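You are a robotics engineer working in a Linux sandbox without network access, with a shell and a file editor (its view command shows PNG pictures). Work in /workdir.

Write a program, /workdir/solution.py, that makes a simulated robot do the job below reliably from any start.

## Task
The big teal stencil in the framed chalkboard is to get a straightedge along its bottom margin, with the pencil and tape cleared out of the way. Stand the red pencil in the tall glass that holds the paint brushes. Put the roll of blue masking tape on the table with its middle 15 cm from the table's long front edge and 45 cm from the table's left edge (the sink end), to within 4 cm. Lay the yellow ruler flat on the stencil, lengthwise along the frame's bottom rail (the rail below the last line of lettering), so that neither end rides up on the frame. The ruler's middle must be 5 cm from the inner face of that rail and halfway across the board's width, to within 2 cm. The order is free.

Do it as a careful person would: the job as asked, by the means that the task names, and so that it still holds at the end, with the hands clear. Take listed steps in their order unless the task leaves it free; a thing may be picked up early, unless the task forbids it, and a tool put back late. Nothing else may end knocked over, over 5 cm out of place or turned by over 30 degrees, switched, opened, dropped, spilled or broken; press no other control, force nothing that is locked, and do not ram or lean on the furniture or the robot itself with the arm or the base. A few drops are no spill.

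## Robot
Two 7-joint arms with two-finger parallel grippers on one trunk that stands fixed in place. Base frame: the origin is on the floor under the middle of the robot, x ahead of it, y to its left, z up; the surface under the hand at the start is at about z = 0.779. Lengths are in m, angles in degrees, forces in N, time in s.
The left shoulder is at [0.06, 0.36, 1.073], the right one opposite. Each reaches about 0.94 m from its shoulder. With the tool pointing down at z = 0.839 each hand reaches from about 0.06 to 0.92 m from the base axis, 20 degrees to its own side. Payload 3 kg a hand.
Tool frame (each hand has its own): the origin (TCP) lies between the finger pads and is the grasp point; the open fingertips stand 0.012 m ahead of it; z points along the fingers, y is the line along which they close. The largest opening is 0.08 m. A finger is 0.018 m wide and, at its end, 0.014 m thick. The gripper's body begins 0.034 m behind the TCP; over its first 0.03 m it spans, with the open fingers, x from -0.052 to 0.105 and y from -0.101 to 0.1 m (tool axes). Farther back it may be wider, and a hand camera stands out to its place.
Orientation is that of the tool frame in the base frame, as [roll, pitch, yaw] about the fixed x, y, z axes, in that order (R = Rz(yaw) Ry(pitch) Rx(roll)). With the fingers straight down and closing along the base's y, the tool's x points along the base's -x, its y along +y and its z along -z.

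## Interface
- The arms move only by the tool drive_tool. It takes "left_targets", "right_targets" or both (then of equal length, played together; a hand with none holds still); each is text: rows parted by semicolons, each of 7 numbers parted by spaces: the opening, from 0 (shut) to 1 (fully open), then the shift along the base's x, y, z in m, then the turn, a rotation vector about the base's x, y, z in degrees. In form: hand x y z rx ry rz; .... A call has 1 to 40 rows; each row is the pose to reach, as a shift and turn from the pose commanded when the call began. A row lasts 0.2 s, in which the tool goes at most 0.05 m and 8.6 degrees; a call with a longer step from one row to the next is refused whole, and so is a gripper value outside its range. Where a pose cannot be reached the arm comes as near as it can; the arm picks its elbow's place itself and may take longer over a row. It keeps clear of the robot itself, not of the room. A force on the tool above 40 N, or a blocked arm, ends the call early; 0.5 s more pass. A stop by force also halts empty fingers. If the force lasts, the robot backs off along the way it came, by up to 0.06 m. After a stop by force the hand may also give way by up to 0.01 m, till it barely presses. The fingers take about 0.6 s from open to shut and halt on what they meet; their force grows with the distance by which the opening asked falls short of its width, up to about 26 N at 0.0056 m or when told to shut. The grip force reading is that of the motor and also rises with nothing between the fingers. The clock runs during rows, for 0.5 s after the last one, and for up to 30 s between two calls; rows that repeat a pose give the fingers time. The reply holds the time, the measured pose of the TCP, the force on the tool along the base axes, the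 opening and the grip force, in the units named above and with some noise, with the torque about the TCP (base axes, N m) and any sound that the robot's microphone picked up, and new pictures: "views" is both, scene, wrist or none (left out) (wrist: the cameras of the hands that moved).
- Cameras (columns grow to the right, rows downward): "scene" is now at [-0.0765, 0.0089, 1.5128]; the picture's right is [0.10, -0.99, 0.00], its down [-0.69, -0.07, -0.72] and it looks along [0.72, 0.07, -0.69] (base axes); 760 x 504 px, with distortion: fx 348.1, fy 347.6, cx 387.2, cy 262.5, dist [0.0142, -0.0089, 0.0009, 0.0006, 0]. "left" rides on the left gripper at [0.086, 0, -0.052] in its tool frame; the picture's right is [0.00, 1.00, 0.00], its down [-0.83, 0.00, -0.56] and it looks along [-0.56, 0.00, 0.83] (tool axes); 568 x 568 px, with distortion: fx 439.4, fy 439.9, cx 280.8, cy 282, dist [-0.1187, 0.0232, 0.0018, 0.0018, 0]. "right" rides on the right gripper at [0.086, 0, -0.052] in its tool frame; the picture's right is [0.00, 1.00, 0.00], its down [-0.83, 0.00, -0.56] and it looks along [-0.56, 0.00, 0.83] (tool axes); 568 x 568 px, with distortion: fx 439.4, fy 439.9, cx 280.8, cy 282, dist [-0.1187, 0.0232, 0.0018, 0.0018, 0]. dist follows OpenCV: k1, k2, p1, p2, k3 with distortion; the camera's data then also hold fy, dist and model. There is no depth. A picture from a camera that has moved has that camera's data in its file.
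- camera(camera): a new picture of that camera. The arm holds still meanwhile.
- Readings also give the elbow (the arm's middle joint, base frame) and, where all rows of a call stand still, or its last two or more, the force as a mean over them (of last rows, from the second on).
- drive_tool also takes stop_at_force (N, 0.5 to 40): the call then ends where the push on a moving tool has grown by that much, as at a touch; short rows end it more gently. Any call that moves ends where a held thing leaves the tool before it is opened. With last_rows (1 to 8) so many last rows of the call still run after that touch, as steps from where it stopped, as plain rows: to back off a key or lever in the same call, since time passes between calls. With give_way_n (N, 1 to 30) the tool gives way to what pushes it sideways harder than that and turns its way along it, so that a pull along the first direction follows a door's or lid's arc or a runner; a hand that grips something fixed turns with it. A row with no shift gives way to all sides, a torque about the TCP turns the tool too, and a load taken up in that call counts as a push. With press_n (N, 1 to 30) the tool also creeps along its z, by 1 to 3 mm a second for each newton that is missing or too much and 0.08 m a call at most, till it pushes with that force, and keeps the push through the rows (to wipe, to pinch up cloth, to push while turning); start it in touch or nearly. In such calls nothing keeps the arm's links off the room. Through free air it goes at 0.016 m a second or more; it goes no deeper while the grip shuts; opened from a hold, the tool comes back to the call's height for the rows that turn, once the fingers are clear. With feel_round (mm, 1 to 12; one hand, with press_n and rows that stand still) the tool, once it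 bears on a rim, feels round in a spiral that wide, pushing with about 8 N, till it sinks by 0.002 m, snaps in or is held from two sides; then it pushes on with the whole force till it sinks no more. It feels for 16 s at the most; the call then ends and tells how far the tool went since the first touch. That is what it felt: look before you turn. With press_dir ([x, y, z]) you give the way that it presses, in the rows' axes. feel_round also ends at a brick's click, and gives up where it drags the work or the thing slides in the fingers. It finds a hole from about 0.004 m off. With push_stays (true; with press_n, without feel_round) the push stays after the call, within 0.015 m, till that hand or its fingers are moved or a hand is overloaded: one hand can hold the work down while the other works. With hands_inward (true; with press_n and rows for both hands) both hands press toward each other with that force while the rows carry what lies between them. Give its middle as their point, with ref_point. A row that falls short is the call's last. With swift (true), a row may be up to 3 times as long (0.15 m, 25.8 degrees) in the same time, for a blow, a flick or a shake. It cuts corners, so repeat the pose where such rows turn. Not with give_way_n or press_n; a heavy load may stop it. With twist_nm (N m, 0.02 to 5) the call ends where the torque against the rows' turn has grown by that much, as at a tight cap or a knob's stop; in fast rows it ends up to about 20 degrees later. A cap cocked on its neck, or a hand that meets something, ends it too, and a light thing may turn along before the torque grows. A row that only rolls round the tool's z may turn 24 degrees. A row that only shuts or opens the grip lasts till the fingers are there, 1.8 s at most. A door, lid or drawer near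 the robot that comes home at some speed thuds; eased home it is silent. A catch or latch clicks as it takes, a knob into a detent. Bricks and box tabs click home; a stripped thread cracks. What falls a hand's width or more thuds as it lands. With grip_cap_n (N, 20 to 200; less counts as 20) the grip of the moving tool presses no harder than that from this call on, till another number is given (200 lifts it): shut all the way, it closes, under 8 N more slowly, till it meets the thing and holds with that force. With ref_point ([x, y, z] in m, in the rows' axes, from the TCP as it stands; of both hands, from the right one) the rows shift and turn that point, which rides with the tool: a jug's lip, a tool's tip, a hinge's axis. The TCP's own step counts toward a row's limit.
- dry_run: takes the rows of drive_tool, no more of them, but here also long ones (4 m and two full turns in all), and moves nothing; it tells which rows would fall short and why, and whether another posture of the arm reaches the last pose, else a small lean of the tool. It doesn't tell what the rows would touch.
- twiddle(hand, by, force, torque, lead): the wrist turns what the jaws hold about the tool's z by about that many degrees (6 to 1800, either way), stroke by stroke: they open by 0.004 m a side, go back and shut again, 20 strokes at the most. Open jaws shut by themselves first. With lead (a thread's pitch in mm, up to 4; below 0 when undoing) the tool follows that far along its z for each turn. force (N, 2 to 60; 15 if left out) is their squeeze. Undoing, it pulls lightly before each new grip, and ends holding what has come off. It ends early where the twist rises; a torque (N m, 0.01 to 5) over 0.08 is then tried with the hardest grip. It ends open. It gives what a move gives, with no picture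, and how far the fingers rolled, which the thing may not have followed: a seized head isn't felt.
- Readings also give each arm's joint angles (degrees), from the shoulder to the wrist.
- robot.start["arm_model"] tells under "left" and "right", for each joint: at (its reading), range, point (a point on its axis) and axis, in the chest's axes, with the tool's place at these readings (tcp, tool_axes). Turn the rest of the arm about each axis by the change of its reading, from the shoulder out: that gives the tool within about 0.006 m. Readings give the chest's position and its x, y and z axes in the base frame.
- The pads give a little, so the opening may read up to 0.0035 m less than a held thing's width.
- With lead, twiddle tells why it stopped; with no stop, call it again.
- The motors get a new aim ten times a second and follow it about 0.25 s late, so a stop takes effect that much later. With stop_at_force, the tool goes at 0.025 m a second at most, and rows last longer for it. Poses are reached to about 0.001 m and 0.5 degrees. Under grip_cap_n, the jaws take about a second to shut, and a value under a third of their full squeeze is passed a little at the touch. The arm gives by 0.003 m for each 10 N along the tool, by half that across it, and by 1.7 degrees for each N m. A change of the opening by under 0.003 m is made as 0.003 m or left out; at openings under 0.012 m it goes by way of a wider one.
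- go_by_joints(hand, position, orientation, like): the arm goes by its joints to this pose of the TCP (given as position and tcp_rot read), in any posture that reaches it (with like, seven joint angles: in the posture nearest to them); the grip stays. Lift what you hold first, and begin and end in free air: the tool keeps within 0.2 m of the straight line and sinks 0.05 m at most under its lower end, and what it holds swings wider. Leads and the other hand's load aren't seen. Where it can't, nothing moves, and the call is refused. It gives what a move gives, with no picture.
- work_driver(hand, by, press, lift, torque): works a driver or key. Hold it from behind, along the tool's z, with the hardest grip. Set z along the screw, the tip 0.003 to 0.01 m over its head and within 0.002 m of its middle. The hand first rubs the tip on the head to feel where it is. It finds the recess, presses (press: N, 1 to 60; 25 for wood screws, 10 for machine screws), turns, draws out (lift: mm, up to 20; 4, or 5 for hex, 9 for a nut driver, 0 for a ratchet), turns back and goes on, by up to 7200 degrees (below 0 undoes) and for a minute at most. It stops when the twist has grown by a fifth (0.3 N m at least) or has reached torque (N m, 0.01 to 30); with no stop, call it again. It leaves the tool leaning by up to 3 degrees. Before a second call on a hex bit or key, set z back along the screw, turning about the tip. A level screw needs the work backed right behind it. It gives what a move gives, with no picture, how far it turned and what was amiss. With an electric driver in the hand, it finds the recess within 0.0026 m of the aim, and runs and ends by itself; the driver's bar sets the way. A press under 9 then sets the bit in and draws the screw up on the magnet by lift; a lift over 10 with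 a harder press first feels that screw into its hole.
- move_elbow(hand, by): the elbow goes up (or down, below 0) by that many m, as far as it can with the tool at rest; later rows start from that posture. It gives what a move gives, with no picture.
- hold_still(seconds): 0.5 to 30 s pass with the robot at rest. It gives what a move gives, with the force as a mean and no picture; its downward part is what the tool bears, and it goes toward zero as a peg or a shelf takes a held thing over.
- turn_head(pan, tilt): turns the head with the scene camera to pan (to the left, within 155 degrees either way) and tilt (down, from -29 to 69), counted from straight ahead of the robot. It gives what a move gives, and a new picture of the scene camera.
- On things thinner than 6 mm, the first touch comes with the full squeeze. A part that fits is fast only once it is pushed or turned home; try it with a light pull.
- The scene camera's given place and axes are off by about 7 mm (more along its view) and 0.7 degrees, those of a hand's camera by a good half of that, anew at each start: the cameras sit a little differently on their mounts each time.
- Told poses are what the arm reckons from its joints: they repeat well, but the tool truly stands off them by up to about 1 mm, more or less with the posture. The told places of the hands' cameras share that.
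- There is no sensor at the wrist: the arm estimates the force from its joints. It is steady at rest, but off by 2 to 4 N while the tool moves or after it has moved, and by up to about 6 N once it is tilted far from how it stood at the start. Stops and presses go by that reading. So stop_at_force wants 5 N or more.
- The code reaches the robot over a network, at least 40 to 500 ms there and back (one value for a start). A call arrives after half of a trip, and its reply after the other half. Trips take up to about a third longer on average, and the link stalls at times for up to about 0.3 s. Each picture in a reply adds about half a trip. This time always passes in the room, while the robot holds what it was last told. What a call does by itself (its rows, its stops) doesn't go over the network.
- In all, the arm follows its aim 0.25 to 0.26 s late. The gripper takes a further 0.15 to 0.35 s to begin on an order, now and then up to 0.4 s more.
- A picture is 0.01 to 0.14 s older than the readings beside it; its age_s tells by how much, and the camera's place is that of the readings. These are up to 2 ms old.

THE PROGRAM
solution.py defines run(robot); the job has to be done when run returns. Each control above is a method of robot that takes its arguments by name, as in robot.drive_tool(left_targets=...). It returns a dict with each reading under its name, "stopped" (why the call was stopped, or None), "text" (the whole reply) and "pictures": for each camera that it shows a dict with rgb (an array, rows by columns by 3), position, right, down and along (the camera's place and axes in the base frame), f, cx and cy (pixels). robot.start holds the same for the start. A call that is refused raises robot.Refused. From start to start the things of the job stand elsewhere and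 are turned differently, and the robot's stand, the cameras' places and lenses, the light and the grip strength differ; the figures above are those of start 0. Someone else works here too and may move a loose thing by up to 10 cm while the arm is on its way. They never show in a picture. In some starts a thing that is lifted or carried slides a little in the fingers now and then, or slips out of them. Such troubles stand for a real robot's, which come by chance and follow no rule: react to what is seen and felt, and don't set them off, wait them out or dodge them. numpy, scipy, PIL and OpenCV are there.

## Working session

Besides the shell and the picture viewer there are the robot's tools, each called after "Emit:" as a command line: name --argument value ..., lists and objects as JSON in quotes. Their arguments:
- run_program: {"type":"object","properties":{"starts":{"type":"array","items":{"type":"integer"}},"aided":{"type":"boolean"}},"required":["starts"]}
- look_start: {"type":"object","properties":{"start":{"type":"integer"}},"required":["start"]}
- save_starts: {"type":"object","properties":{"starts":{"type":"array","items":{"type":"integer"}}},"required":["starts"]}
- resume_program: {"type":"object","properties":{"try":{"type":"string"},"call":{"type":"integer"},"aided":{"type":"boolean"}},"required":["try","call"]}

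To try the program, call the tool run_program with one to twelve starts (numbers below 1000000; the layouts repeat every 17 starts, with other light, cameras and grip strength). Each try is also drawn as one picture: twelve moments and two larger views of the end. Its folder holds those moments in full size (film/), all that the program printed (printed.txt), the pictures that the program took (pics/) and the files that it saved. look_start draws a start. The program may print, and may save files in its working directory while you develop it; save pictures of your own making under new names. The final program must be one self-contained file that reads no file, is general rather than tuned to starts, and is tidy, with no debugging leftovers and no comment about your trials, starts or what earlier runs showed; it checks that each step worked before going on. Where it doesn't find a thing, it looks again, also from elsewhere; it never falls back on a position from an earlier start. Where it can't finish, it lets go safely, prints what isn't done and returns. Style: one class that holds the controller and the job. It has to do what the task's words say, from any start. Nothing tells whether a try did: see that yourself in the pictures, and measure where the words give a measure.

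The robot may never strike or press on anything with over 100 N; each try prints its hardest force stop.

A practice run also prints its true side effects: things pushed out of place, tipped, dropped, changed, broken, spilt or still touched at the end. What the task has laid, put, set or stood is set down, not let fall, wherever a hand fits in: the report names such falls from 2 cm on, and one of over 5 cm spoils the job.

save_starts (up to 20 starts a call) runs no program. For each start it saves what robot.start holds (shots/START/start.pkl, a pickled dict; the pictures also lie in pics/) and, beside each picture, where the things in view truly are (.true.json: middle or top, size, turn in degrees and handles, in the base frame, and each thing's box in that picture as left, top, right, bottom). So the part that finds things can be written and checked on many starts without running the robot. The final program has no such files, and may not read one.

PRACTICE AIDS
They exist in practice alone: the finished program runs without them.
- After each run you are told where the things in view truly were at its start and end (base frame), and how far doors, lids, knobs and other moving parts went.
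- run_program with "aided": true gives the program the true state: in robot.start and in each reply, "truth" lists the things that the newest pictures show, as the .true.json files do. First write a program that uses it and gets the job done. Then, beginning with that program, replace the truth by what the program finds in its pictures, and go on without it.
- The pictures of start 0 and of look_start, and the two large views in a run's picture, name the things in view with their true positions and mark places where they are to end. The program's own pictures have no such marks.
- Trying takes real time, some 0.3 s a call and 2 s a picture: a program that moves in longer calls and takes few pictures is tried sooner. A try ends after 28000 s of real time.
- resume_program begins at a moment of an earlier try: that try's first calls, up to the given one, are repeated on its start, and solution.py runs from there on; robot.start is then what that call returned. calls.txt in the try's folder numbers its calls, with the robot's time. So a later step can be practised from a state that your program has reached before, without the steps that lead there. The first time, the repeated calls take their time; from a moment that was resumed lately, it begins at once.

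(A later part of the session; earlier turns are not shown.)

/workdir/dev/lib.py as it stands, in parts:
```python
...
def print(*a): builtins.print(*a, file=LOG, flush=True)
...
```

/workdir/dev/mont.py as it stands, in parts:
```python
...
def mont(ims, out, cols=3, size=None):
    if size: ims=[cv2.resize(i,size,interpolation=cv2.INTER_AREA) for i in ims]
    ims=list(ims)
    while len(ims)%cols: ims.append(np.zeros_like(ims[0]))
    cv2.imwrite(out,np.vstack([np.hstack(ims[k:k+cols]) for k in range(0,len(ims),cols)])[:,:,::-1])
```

View /workdir/dev/a.png

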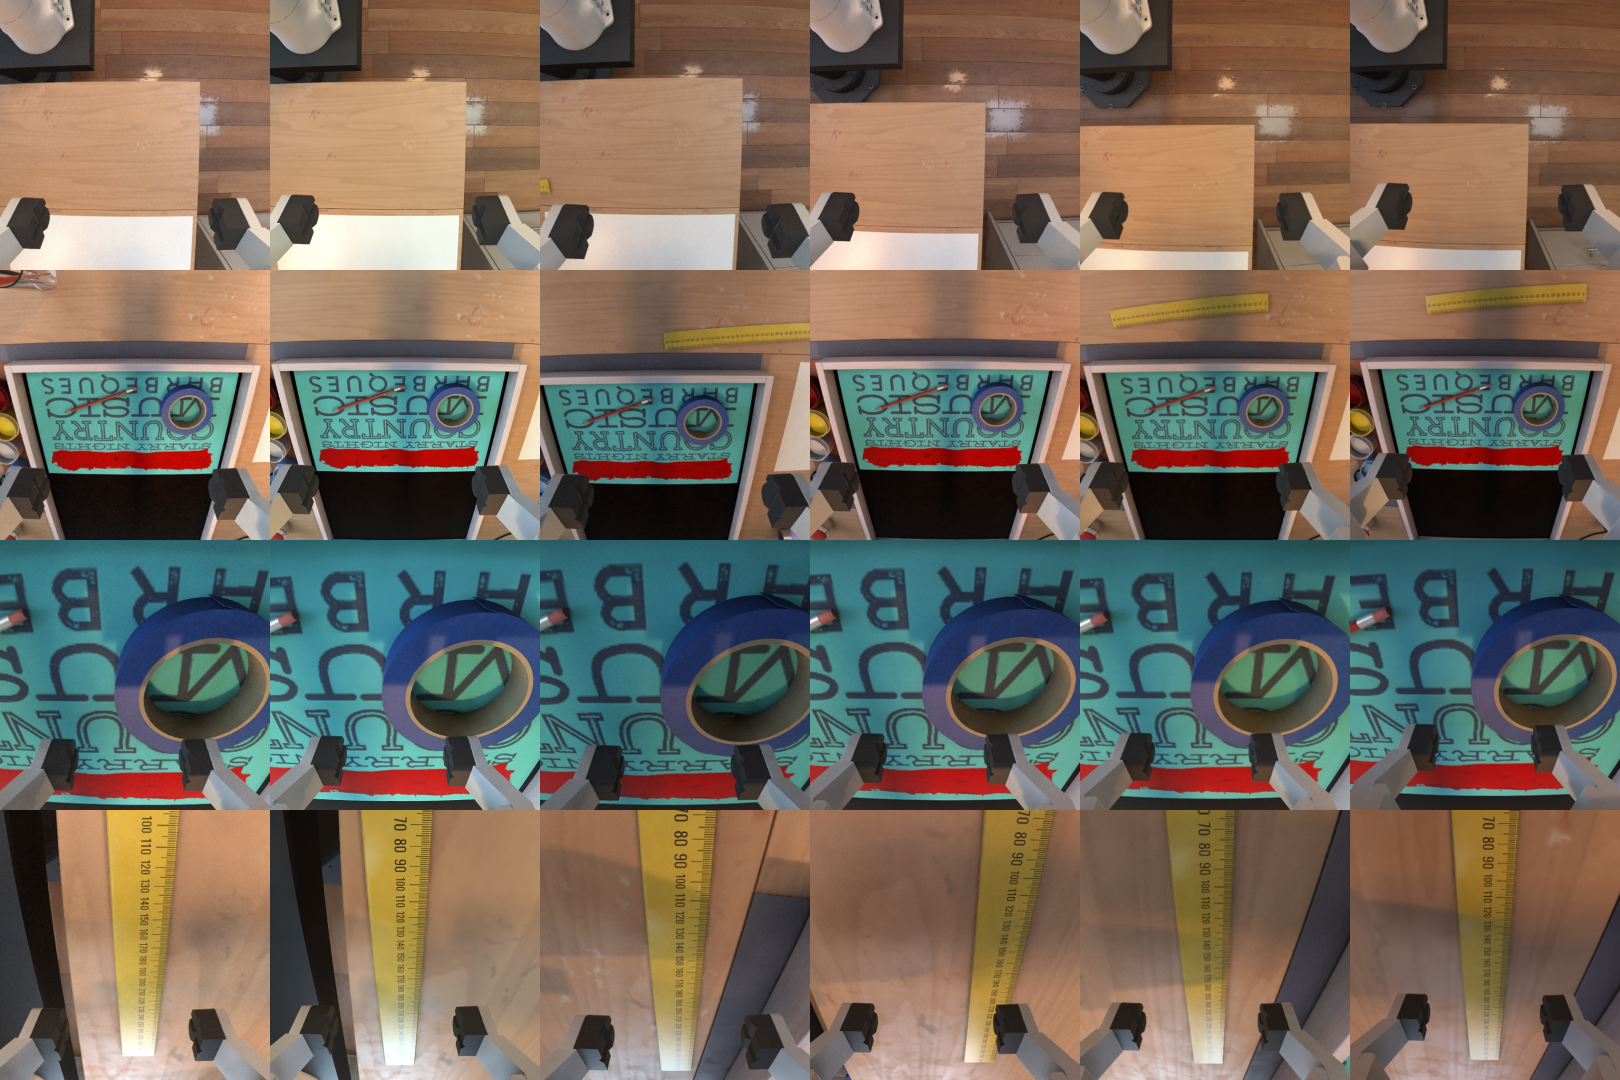

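```bash
cd /workdir && ls -la . dev runs && cat dev/aided.py
```

```text
.:
total 36
drwxr-xr-x  7 agent agent 4096 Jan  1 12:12 .
drwxr-xr-x 22 root  root  4096 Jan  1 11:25 ..
drwxr-xr-x  2 agent agent 4096 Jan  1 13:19 dev
drwxr-xr-x  2 agent agent 4096 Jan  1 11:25 pics
drwxr-xr-x 13 agent agent 4096 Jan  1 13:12 runs
drwxr-xr-x 19 agent agent 4096 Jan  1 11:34 shots
-rw-r--r--  1 agent agent 4283 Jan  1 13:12 solution.py
drwxr-xr-x  3 agent agent 4096 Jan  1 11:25 start0

dev:
total 11848
drwxr-xr-x 2 agent agent    4096 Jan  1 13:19 .
drwxr-xr-x 7 agent agent    4096 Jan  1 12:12 ..
-rw-r--r-- 1 agent agent 2408939 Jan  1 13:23 a.png
-rw-r--r-- 1 agent agent    8714 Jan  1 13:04 aided.py
-rw-r--r-- 1 agent agent  586843 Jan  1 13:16 b.png
-rw-r--r-- 1 agent agent    1980 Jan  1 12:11 base.py
-rw-r--r-- 1 agent agent     873 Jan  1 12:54 cam.py
-rw-r--r-- 1 agent agent    1082 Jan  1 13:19 elb.py
-rw-r--r-- 1 agent agent    1462 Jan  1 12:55 kin.py
-rw-r--r-- 1 agent agent    3983 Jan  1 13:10 lib.py
-rw-r--r-- 1 agent agent 2175327 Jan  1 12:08 m0.png
-rw-r--r-- 1 agent agent 2113745 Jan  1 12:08 m12.png
-rw-r--r-- 1 agent agent  469596 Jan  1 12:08 m16.png
-rw-r--r-- 1 agent agent 2164659 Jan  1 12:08 m4.png
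-rw-r--r-- 1 agent agent 2138464 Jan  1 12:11 m8.png
-rw-r--r-- 1 agent agent     334 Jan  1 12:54 mont.py
-rw-r--r-- 1 agent agent    1316 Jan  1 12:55 reach.py
-rw-r--r-- 1 agent agent     835 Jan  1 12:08 tab.py

runs:
total 52
drwxr-xr-x 13 agent agent 4096 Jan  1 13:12 .
drwxr-xr-x  7 agent agent 4096 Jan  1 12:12 ..
drwxr-xr-x  4 agent agent 4096 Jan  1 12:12 002_start0
drwxr-xr-x  4 agent agent 4096 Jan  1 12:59 003_start0
drwxr-xr-x  4 agent agent 4096 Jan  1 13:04 004_start0
drwxr-xr-x  4 agent agent 4096 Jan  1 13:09 005_start1
drwxr-xr-x  4 agent agent 4096 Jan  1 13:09 005_start10
drwxr-xr-x  4 agent agent 4096 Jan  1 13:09 005_start2
drwxr-xr-x  4 agent agent 4096 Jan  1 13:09 005_start5
drwxr-xr-x  4 agent agent 4096 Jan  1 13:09 005_start7
drwxr-xr-x  4 agent agent 4096 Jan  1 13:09 005_start9
drwxr-xr-x  4 agent agent 4096 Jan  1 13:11 006_start0
drwxr-xr-x  3 agent agent 4096 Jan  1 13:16 007_start5
import pickle, numpy as np, cv2
from scipy.spatial.transform import Rotation as Rot
np.set_printoptions(precision=4, suppress=True, linewidth=200)
LOG = open('log.txt', 'w')
import builtins
def print(*a): builtins.print(*a, file=LOG, flush=True)
DOWN = np.diag([-1., 1., -1.])
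def rz(d): return Rot.from_euler('z', d, degrees=True).as_matrix()
def ry(d): return Rot.from_euler('y', d, degrees=True).as_matrix()
def hd(d): return np.array([np.cos(np.radians(d)), np.sin(np.radians(d)), 0])
def wrap(a): return (a + 180) % 360 - 180
def att(yaw, pitch=0): return rz(yaw) @ ry(pitch) @ DOWN
CAM = np.array([.0864, 0, -.052]); ALONG = np.array([-.5626, 0, .8267])
class B:
    def __init__(s, robot):
        s.r = robot; s.st = robot.start; s.grip = {'left': 1., 'right': 1.}; s.shots = {}; s.truth = {}; s.held = None; s.n = 0
        s.note(robot.start)
    def note(s, rep):
        if 'left_position' in rep: s.st = rep
        T = rep.get('truth', []) or []
        for t in T:
            n = t['name']
            if n in s.truth and n in ("pencil", "ruler", "masking tape", "tall glass", "screen transfer") and 'centre' in t and n != s.held and np.linalg.norm(np.subtract(t['centre'], s.truth[n]['centre'])) > 0.003:
                print('!!! MOVED', n, s.truth[n]['centre'], s.truth[n].get('yaw'), '->', t['centre'], t.get('yaw'), 't', s.st['time_s'])
            s.truth[n] = t
        br = [t['centre'] for t in T if t['name'] == 'art brush']
        if len(br) == 4: s.brushes = np.array(br)
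        s.seen = {t['name'] for t in T}
        return rep
    def c(s, n): return np.array(s.truth[n]['centre'])
    def pose(s, h):
        return np.array(s.st[h + '_position']), Rot.from_euler('xyz', s.st[h + '_tcp_rot'], degrees=True).as_matrix()
    def rows(s, h, way, step=None, turn=7., hold=0):
        p0, R0 = s.pose(h); p, R = p0, R0; out = []
        for q, Q in way:
            q = p if q is None else np.array(q); Q = R if Q is None else Q
            rv = Rot.from_matrix(Q @ R.T).as_rotvec(degrees=True)
            n = 1 if step is None else max(1, int(np.ceil(max(np.linalg.norm(q - p) / step, np.linalg.norm(rv) / turn))))
            for t in np.arange(1, n + 1) / n:
                out.append([s.grip[h], *(p + (q - p) * t - p0), *Rot.from_matrix(Rot.from_rotvec(rv * t, degrees=True).as_matrix() @ R @ R0.T).as_rotvec(degrees=True)])
            p, R = q, Q
        out += [out[-1]] * hold
        return ';'.join(' '.join(f'{v:.5f}' for v in r) for r in out)
    def move(s, h, p=None, R=None, g=None, step=0.04, turn=7., hold=0, **kw):
        if g is not None: s.grip[h] = g / 0.08
        rep = s.note(s.r.drive_tool(**{h + '_targets': s.rows(h, [(p, R)], step, turn, hold)}, **kw))
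        s.log(h, rep, p); return rep
    def log(s, h, rep, p=None):
        p1, R1 = s.pose(h)
        x = ''
        if s.held in s.seen: t = s.truth[s.held]; x = f"| rel {R1.T @ (s.c(s.held) - p1)} yaw {t['yaw']} tilt {t['tilt']} z {t['foot_top_z']}"
        print(f"{rep['time_s']:.1f}", h[0], p1, 'err %.4f' % (0 if p is None else np.linalg.norm(p1 - p)), (rep['stopped'] or '')[:90].replace('the force on the tool changed by as much as was asked', 'TOUCH'), 'F', rep[h + '_contact_force'], 'w', rep[h + '_grip_width'], rep[h + '_finger_force'], np.round(rep[h + '_joint angles']).astype(int), x)
        for k in rep:
            if 'sound' in k: print('   SOUND', rep[k])
    def shot(s, cam, name):
        rep = s.note(s.r.camera(camera=cam))
        p = dict(rep['pictures'][cam]); p['tcp'] = {h: s.pose(h) for h in ('left', 'right')}; p['cam'] = cam
        p['truth'] = rep.get('truth'); s.shots[name] = p
        pickle.dump(s.shots, open('shots.pkl', 'wb'))
        return p
    def look(s, h, tgt, height, yaw=0, pitch=0, name=None):
        R = att(yaw, pitch); a = R @ ALONG
        s.move(h, np.array(tgt) + a * height / a[2] - R @ CAM, R)
        return s.shot(h, name)
    def up(s, h, z, **kw): return s.move(h, np.r_[s.pose(h)[0][:2], z], **kw)

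def run(robot):
    b = B(robot)
    st = b.c('screen transfer'); edge = st[0] - 0.147
    b.look('left', [.33, .6, .779], .47, 0, 30, 'corner')
    b.look('left', [edge + .09, st[1], .789], .42, 0, 8, 'board')
    # tape
    for k in range(3):
        T = b.c('masking tape'); b.look('left', T, .24, 0, 10, f'tape{k}')
        T = b.c('masking tape')
        b.move('left', T + [0, -.047, .06], DOWN, g=.05); b.shot('left', f'tapenear{k}')
        if np.linalg.norm(b.c('masking tape') - T) < .004: break
    b.up('left', .805, step=.02, stop_at_force=10)
    b.move('left', g=0, hold=3); b.held = 'masking tape'
    b.up('left', .86, step=.02); b.shot('left', 'tapeheld')
    goal = np.array([edge - .196, st[1] + .35, 0])
    b.move('left', goal + [0, -.047, .86], step=.03)
    b.shot('left', 'tapeover')
    b.up('left', .805, step=.02)
    r = b.up('left', .785, step=.002, stop_at_force=6)
    b.move('left', g=.045, hold=3); b.held = None
    b.up('left', .95); b.look('left', goal + [0, 0, .8], .3, 0, 15, 'tapeput')
    b.move('left', [.4, .3, 1.15], DOWN, g=.08)
    # glass
    b.up('right', 1.2); b.shot('scene', 'scene1')
    G = b.c('tall glass'); G[2] = .929
    b.look('right', G, .30, 0, 20, 'glassfar')
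    G = b.c('tall glass'); G[2] = .929
    b.look('right', G, .24, 0, 34, 'glasstop')
    b.up('right', 1.13)
    # pencil
    P = b.c('pencil'); yaw = b.truth['pencil']['yaw']
    b.move('right', np.r_[(P - .1 * hd(yaw))[:2], 1.1], att(yaw))
    for k in range(3):
        P = b.c('pencil'); yaw = b.truth['pencil']['yaw']
        b.look('right', P, .2, yaw, 5, f'pencil{k}')
        P = b.c('pencil'); yaw = b.truth['pencil']['yaw']
        b.move('right', P - .069 * hd(yaw) + [0, 0, .045], att(yaw), g=.03); b.shot('right', f'pencilnear{k}')
        if np.linalg.norm(b.c('pencil') - P) < .004: break
    b.up('right', .81, step=.02)
    b.up('right', .79, step=.002, stop_at_force=6)
    b.move('right', hold=1)
    b.up('right', .802)
    b.move('right', g=0, hold=3); b.held = 'pencil'
    b.up('right', .86, step=.02); b.shot('right', 'pencilheld')
    b.up('right', 1.15)
    G = b.c('tall glass'); d = b.brushes.mean(0) - G; free = np.degrees(np.arctan2(-d[1], -d[0]))
    spot = G + .013 * hd(free)
    for off in sorted(range(-90, 91, 10), key=abs):
        az = wrap(free + off); R = att(az, 90)
        at = lambda z, back=0: np.r_[(spot + (.009 + back) * hd(az))[:2], z]
        way = [(at(1.2, .05), att((yaw + az) / 2, 0)), (at(1.2, .05), att(az, 20)), (at(1.22, .1), R), (at(1.12), R), (at(.95), R), (at(.95, .05), R), (at(1.15, .05), R)]
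        t = robot.dry_run(right_targets=b.rows('right', way))['text']; print(round(az), off, t)
        if 'short' not in t: break
    for p, Q in way[:3]: b.move('right', p, Q, step=.03, turn=6)
    b.shot('right', 'level0'); b.shot('scene', 'level0s')
    b.move('right', at(1.13, .1), step=.03); b.shot('right', 'level1')
    b.move('right', at(1.11), step=.03); b.shot('right', 'level2'); b.shot('scene', 'level2s')
    b.move('right', at(1.03), step=.01, stop_at_force=6); b.shot('right', 'level3')
    b.move('right', at(.96), step=.01, stop_at_force=6)
    b.move('right', at(.942), step=.002, stop_at_force=6); b.shot('right', 'level4'); b.shot('scene', 'level4s')
    b.move('right', g=.02, hold=3)
    z = b.pose('right')[0][2]
    b.move('right', at(z + .003, .05), step=.01); b.shot('right', 'released'); b.held = None
    b.move('right', at(1.05, .07), step=.03); b.shot('right', 'released2')
    b.move('right', at(1.2, .07), step=.03)
    b.move('right', *way[1]); b.move('right', at(1.2, .05), att(az / 2, 10))
    G = b.c('tall glass'); G[2] = .929
    b.look('right', G, .26, 0, 34, 'glassend'); b.move('right', [.45, -.5, 1.2], DOWN, g=.08)
    # ruler
    for k in range(3):
        U = b.c('ruler'); yaw = b.truth['ruler']['yaw']
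        b.look('left', U, .36, yaw + 90, 15, f'ruler{k}')
        b.move('left', U + [0, 0, .3], att(yaw))
        U = b.c('ruler'); yaw = b.truth['ruler']['yaw']
        b.move('left', U + [0, 0, .06], att(yaw), g=.06); b.shot('left', f'rulernear{k}')
        if np.linalg.norm(b.c('ruler') - U) < .004: break
    b.up('left', .8, step=.02)
    b.up('left', .78, step=.002, stop_at_force=6)
    b.move('left', hold=1)
    b.up('left', .7915)
    b.move('left', g=0, hold=3); b.held = 'ruler'
    b.up('left', .87, step=.02); b.shot('left', 'rulerheld')
    b.move('left', [edge + .049, st[1], .87], att(-90), step=.03); b.shot('left', 'rulerover')
    b.up('left', .81, step=.02)
    b.up('left', .79, step=.002, stop_at_force=6)
    b.move('left', g=.046, hold=3); b.held = None
    b.up('left', 1.0); b.look('left', [edge + .09, st[1], .789], .42, 0, 8, 'boardend')
    b.shot('scene', 'sceneend')
```

```bash
cd /workdir && cat dev/cam.py dev/kin.py dev/mont.py && cat shots/0/pics/*scene.true.json | head -c 6000
```

```text
import numpy as np, cv2
def KD(p): return np.array([[p['f'],0,p['cx']],[0,p.get('fy',p['f']),p['cy']],[0,0,1.]]), np.array(p.get('dist',np.zeros(5)),float)
def axes(p): return np.array([p['right'],p['down'],p['along']],float)
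def rays(p,uv):
    K,D=KD(p); n=cv2.undistortPointsIter(np.array(uv,float).reshape(-1,1,2),K,D,None,None,(3,30,1e-8)).reshape(-1,2)
    return np.c_[n,np.ones(len(n))]@axes(p)
def on(p,uv,z):
    r=rays(p,uv); o=np.array(p['position']); return o+r*((z-o[2])/r[:,2])[:,None]
def proj(p,X):
    K,D=KD(p); c=(np.array(X,float).reshape(-1,3)-p['position'])@axes(p).T
    return cv2.projectPoints(c,np.zeros(3),np.zeros(3),K,D)[0].reshape(-1,2)
def tri(obs):
    A=np.zeros((3,3)); b=np.zeros(3)
    for p,uv in obs:
        d=rays(p,[uv])[0]; d/=np.linalg.norm(d); M=np.eye(3)-np.outer(d,d); A+=M; b+=M@p['position']
    return np.linalg.solve(A,b)
import numpy as np
from scipy.spatial.transform import Rotation as Rot
def skew(a): return np.array([[0,-a[2],a[1]],[a[2],0,-a[0]],[-a[1],a[0],0]])
class Arm:
    def __init__(s, start, hand):
        m=start['arm_model'][hand]; c=np.array(start['chest position'])
        s.q0=np.radians(m['at']); s.lim=np.radians(m['range']); s.pt=np.array(m['point'])+c; s.ax=np.array(m['axis']); s.ax/=np.linalg.norm(s.ax,axis=1)[:,None]
        s.tcp=np.array(m['tcp'])+c; s.R=np.array(m['tool_axes']).T; s.K=np.array([skew(a) for a in s.ax]); s.K2=s.K@s.K
    def fk(s,q):
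        "q: (n,7)"
        n=len(q); R=np.tile(np.eye(3),(n,1,1)); t=np.zeros((n,3)); P=[];A=[]
        for j in range(7):
            P.append(R@s.pt[j]+t); A.append(R@s.ax[j]); d=(q[:,j]-s.q0[j])[:,None,None]
            R=R@(np.eye(3)+np.sin(d)*s.K[j]+(1-np.cos(d))*s.K2[j]); t=P[-1]-R@s.pt[j]
        return R@s.tcp+t, R@s.R, np.stack(P,1), np.stack(A,1)
    def ik(s,p,R,q,it=60,margin=np.radians(8)):
        for _ in range(it):
            x,Rx,P,A=s.fk(q)
            e=np.c_[p-x,0.3*Rot.from_matrix(R@Rx.transpose(0,2,1)).as_rotvec()]
            J=np.concatenate([np.cross(A,x[:,None]-P),0.3*A],2).transpose(0,2,1)
            dq=(J.transpose(0,2,1)@np.linalg.solve(J@J.transpose(0,2,1)+1e-3*np.eye(6),e[...,None]))[...,0]
            dq/=np.maximum(1,np.abs(dq).max(1)/0.4)[:,None]
            q=np.clip(q+dq,s.lim[:,0]+margin,s.lim[:,1]-margin)
        return q,np.linalg.norm(e,axis=1)
import sys, pickle, numpy as np, cv2
def mont(ims, out, cols=3, size=None):
    if size: ims=[cv2.resize(i,size,interpolation=cv2.INTER_AREA) for i in ims]
    ims=list(ims)
    while len(ims)%cols: ims.append(np.zeros_like(ims[0]))
    cv2.imwrite(out,np.vstack([np.hstack(ims[k:k+cols]) for k in range(0,len(ims),cols)])[:,:,::-1])
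{"time_s": 0.0, "things": [{"name": "pencil", "centre": [0.731, -0.12, 0.792], "size": [0.172, 0.008, 0.008], "yaw": -70.0, "tilt": 13, "foot_top_z": [0.788, 0.797], "box": [429, 246, 484, 256]}, {"name": "tall glass", "centre": [0.413, -0.467, 0.854], "size": [0.064, 0.062, 0.15], "yaw": -14.0, "tilt": 0, "foot_top_z": [0.779, 0.929], "box": [598, 307, 663, 369]}, {"name": "masking tape", "centre": [0.75, 0.07, 0.801], "size": [0.112, 0.112, 0.025], "yaw": -90.0, "tilt": 0, "foot_top_z": [0.789, 0.814], "box": [377, 225, 413, 255]}, {"name": "wooden table leaf", "top": [0.46, -0.08, 0.779], "size": [1.56, 0.27], "yaw": -90.0}, {"name": "ruler", "centre": [0.435, -0.083, 0.78], "size": [0.312, 0.034, 0.003], "yaw": -85.0, "tilt": 0, "foot_top_z": [0.779, 0.782], "box": [382, 326, 510, 341]}, {"name": "screen transfer", "centre": [0.803, -0.05, 0.789], "corners": [[0.95, -0.278, 0.789], [0.95, 0.179, 0.789], [0.656, 0.179, 0.789], [0.656, -0.278, 0.789]], "top_z": 0.789, "own_corners": [[0.656, 0.179, 0.789], [0.656, -0.278, 0.789], [0.95, -0.278, 0.789], [0.95, 0.179, 0.789]], "lies_open": 0.99, "box": [358, 203, 512, 264]}, {"name": "art brush", "centre": [0.43, -0.454, 0.905], "size": [0.225, 0.009, 0.01], "yaw": 36.0, "tilt": 87, "foot_top_z": [0.793, 1.018], "box": [629, 280, 655, 318]}, {"name": "art brush", "centre": [0.415, -0.445, 0.905], "size": [0.225, 0.009, 0.01], "yaw": 84.0, "tilt": 90, "foot_top_z": [0.793, 1.018], "box": [630, 287, 653, 322]}, {"name": "art brush", "centre": [0.434, -0.466, 0.905], "size": [0.225, 0.009, 0.01], "yaw": 4.0, "tilt": 84, "foot_top_z": [0.793, 1.018], "box": [645, 279, 662, 307]}, {"name": "art brush", "centre": [0.403, -0.45, 0.903], "size": [0.225, 0.009, 0.01], "yaw": 81.0, "tilt": 95, "foot_top_z": [0.792, 1.015], "box":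 [632, 293, 650, 325]}]}
```

View /workdir/start0/pics/000_scene.png

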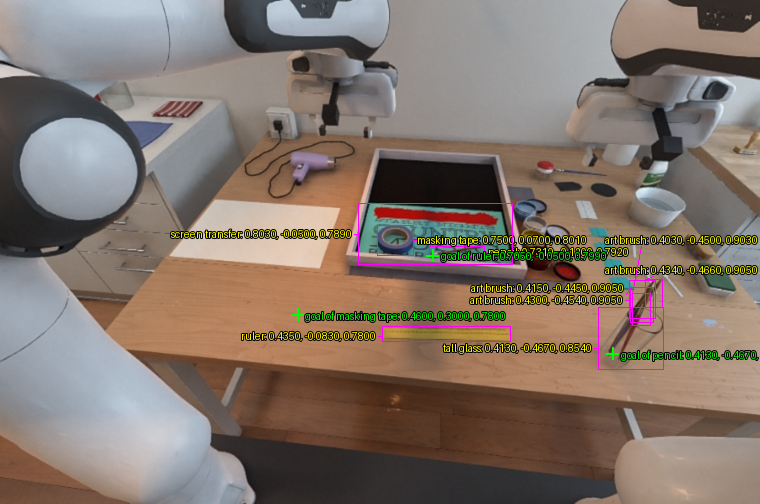

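```bash
cd /workdir && cat > dev/ds.py <<'E'
import pickle, glob
RUNS=['004_start0']+[f'005_start{k}' for k in (1,2,5,7,9,10)]
def load(r): return pickle.load(open(f'/workdir/runs/{r}/shots.pkl','rb'))
def truth(p,n):
    return [t for t in (p.get('truth') or []) if t['name']==n]
E
cd dev && python -c "
from ds import *; from mont import *
S=[load(r) for r in RUNS]
for s in S: print(list(s))
mont([s[k]['rgb'] for k in ('glassfar','glasstop') for s in S[:6]],'a.png',4,(460,460))
"
```

```text
['corner', 'board', 'tape0', 'tapenear0', 'tapeheld', 'tapeover', 'tapeput', 'scene1', 'glassfar', 'glasstop', 'pencil0', 'pencilnear0', 'pencilheld', 'level0', 'level0s', 'level1', 'level2', 'level2s', 'level3', 'level4', 'level4s', 'released', 'released2', 'glassend', 'ruler0', 'rulernear0', 'ruler1', 'rulernear1', 'rulerheld', 'rulerover', 'boardend', 'sceneend']
['corner', 'board', 'tape0', 'tapenear0', 'tapeheld', 'tapeover', 'tapeput', 'scene1', 'glassfar', 'glasstop', 'pencil0', 'pencilnear0', 'pencilheld', 'level0', 'level0s', 'level1', 'level2', 'level2s', 'level3', 'level4', 'level4s', 'released', 'released2', 'glassend', 'ruler0', 'rulernear0', 'ruler1', 'rulernear1', 'rulerheld', 'rulerover', 'boardend', 'sceneend']
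['corner', 'board', 'tape0', 'tapenear0', 'tapeheld', 'tapeover', 'tapeput', 'scene1', 'glassfar', 'glasstop', 'pencil0', 'pencilnear0', 'pencilheld', 'level0', 'level0s', 'level1', 'level2', 'level2s', 'level3', 'level4', 'level4s', 'released', 'released2', 'glassend', 'ruler0', 'rulernear0', 'rulerheld', 'rulerover', 'boardend', 'sceneend']
['corner', 'board', 'tape0', 'tapenear0', 'tapeheld', 'tapeover', 'tapeput', 'scene1', 'glassfar', 'glasstop', 'pencil0', 'pencilnear0', 'pencilheld', 'level0', 'level0s', 'level1', 'level2', 'level2s', 'level3', 'level4', 'level4s', 'released', 'released2', 'glassend', 'ruler0', 'rulernear0', 'rulerheld', 'rulerover', 'boardend', 'sceneend']
['corner', 'board', 'tape0', 'tapenear0', 'tapeheld', 'tapeover', 'tapeput', 'scene1', 'glassfar', 'glasstop', 'pencil0', 'pencilnear0', 'pencilheld', 'level0', 'level0s', 'level1', 'level2', 'level2s', 'level3', 'level4', 'level4s', 'released', 'released2', 'glassend', 'ruler0', 'rulernear0', 'ruler1', 'rulernear1', 'rulerheld', 'rulerover', 'boardend', 'sceneend']
['corner', 'board', 'tape0', 'tapenear0', 'tapeheld', 'tapeover', 'tapeput', 'scene1', 'glassfar', 'glasstop', 'pencil0', 'pencilnear0', 'pencilheld', 'level0', 'level0s', 'level1', 'level2', 'level2s', 'level3', 'level4', 'level4s', 'released', 'released2', 'glassend', 'ruler0', 'rulernear0', 'rulerheld', 'rulerover', 'boardend', 'sceneend']
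['corner', 'board', 'tape0', 'tapenear0', 'tapeheld', 'tapeover', 'tapeput', 'scene1', 'glassfar', 'glasstop', 'pencil0', 'pencilnear0', 'pencilheld', 'level0', 'level0s', 'level1', 'level2', 'level2s', 'level3', 'level4', 'level4s', 'released', 'released2', 'glassend', 'ruler0', 'rulernear0', 'rulerheld', 'rulerover', 'boardend', 'sceneend']
```

View /workdir/dev/a.png

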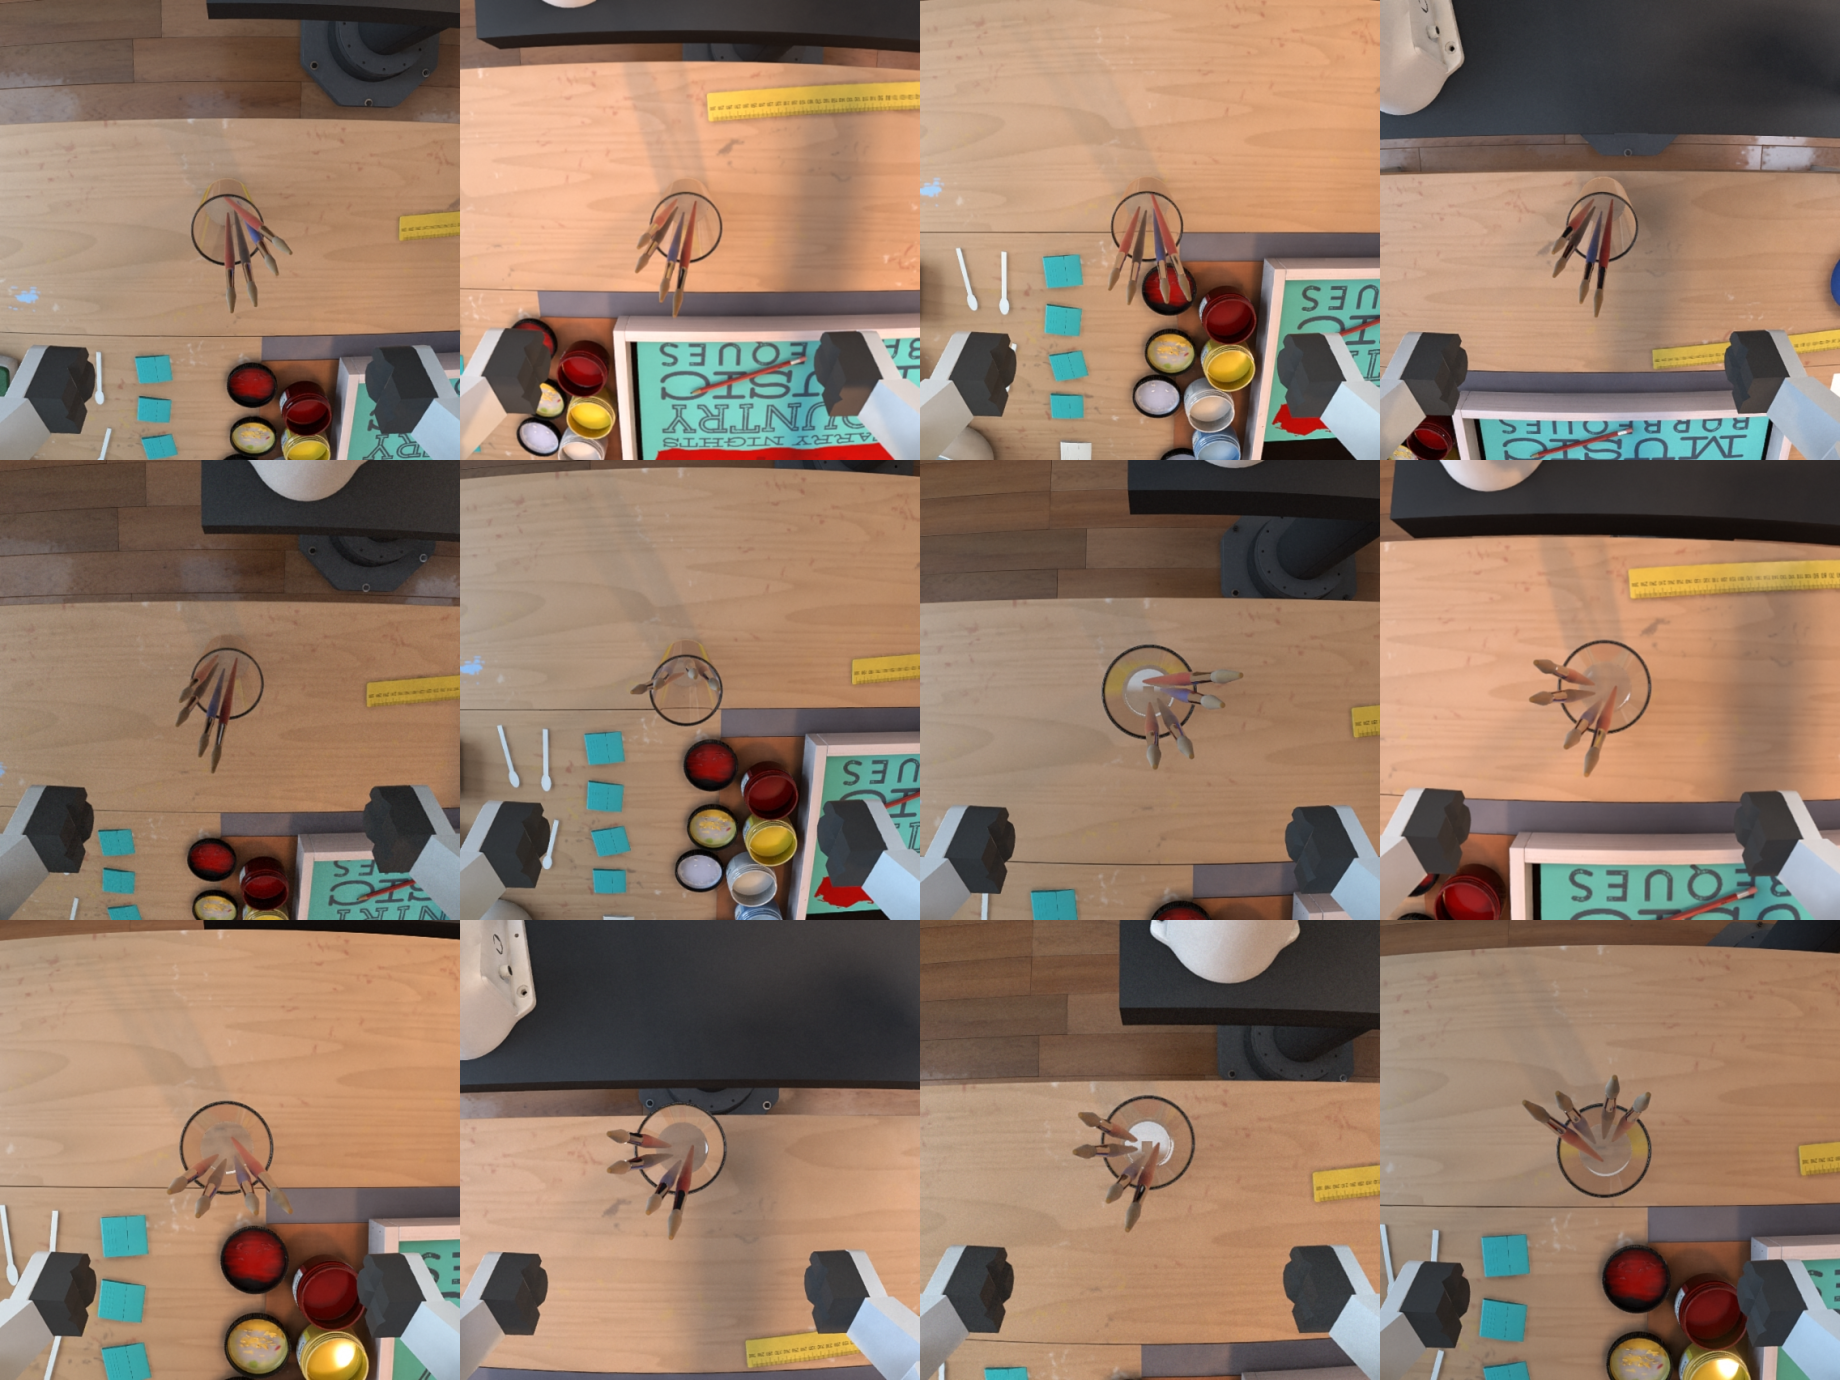

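```bash
cd /workdir/dev && python -c "
from ds import *; from mont import *
S=[load(r) for r in RUNS]
mont([s[k]['rgb'] for s in (S[0],S[4],S[5]) for k in ('pencil0','pencilnear0','pencilheld','level1') ],'a.png',4,(480,480))
mont([s[k]['rgb'] for s in (S[0],S[5],S[6]) for k in ('level2','level4','released2','glassend') ],'b.png',4,(480,480))
"
```

```text
(no output)
```

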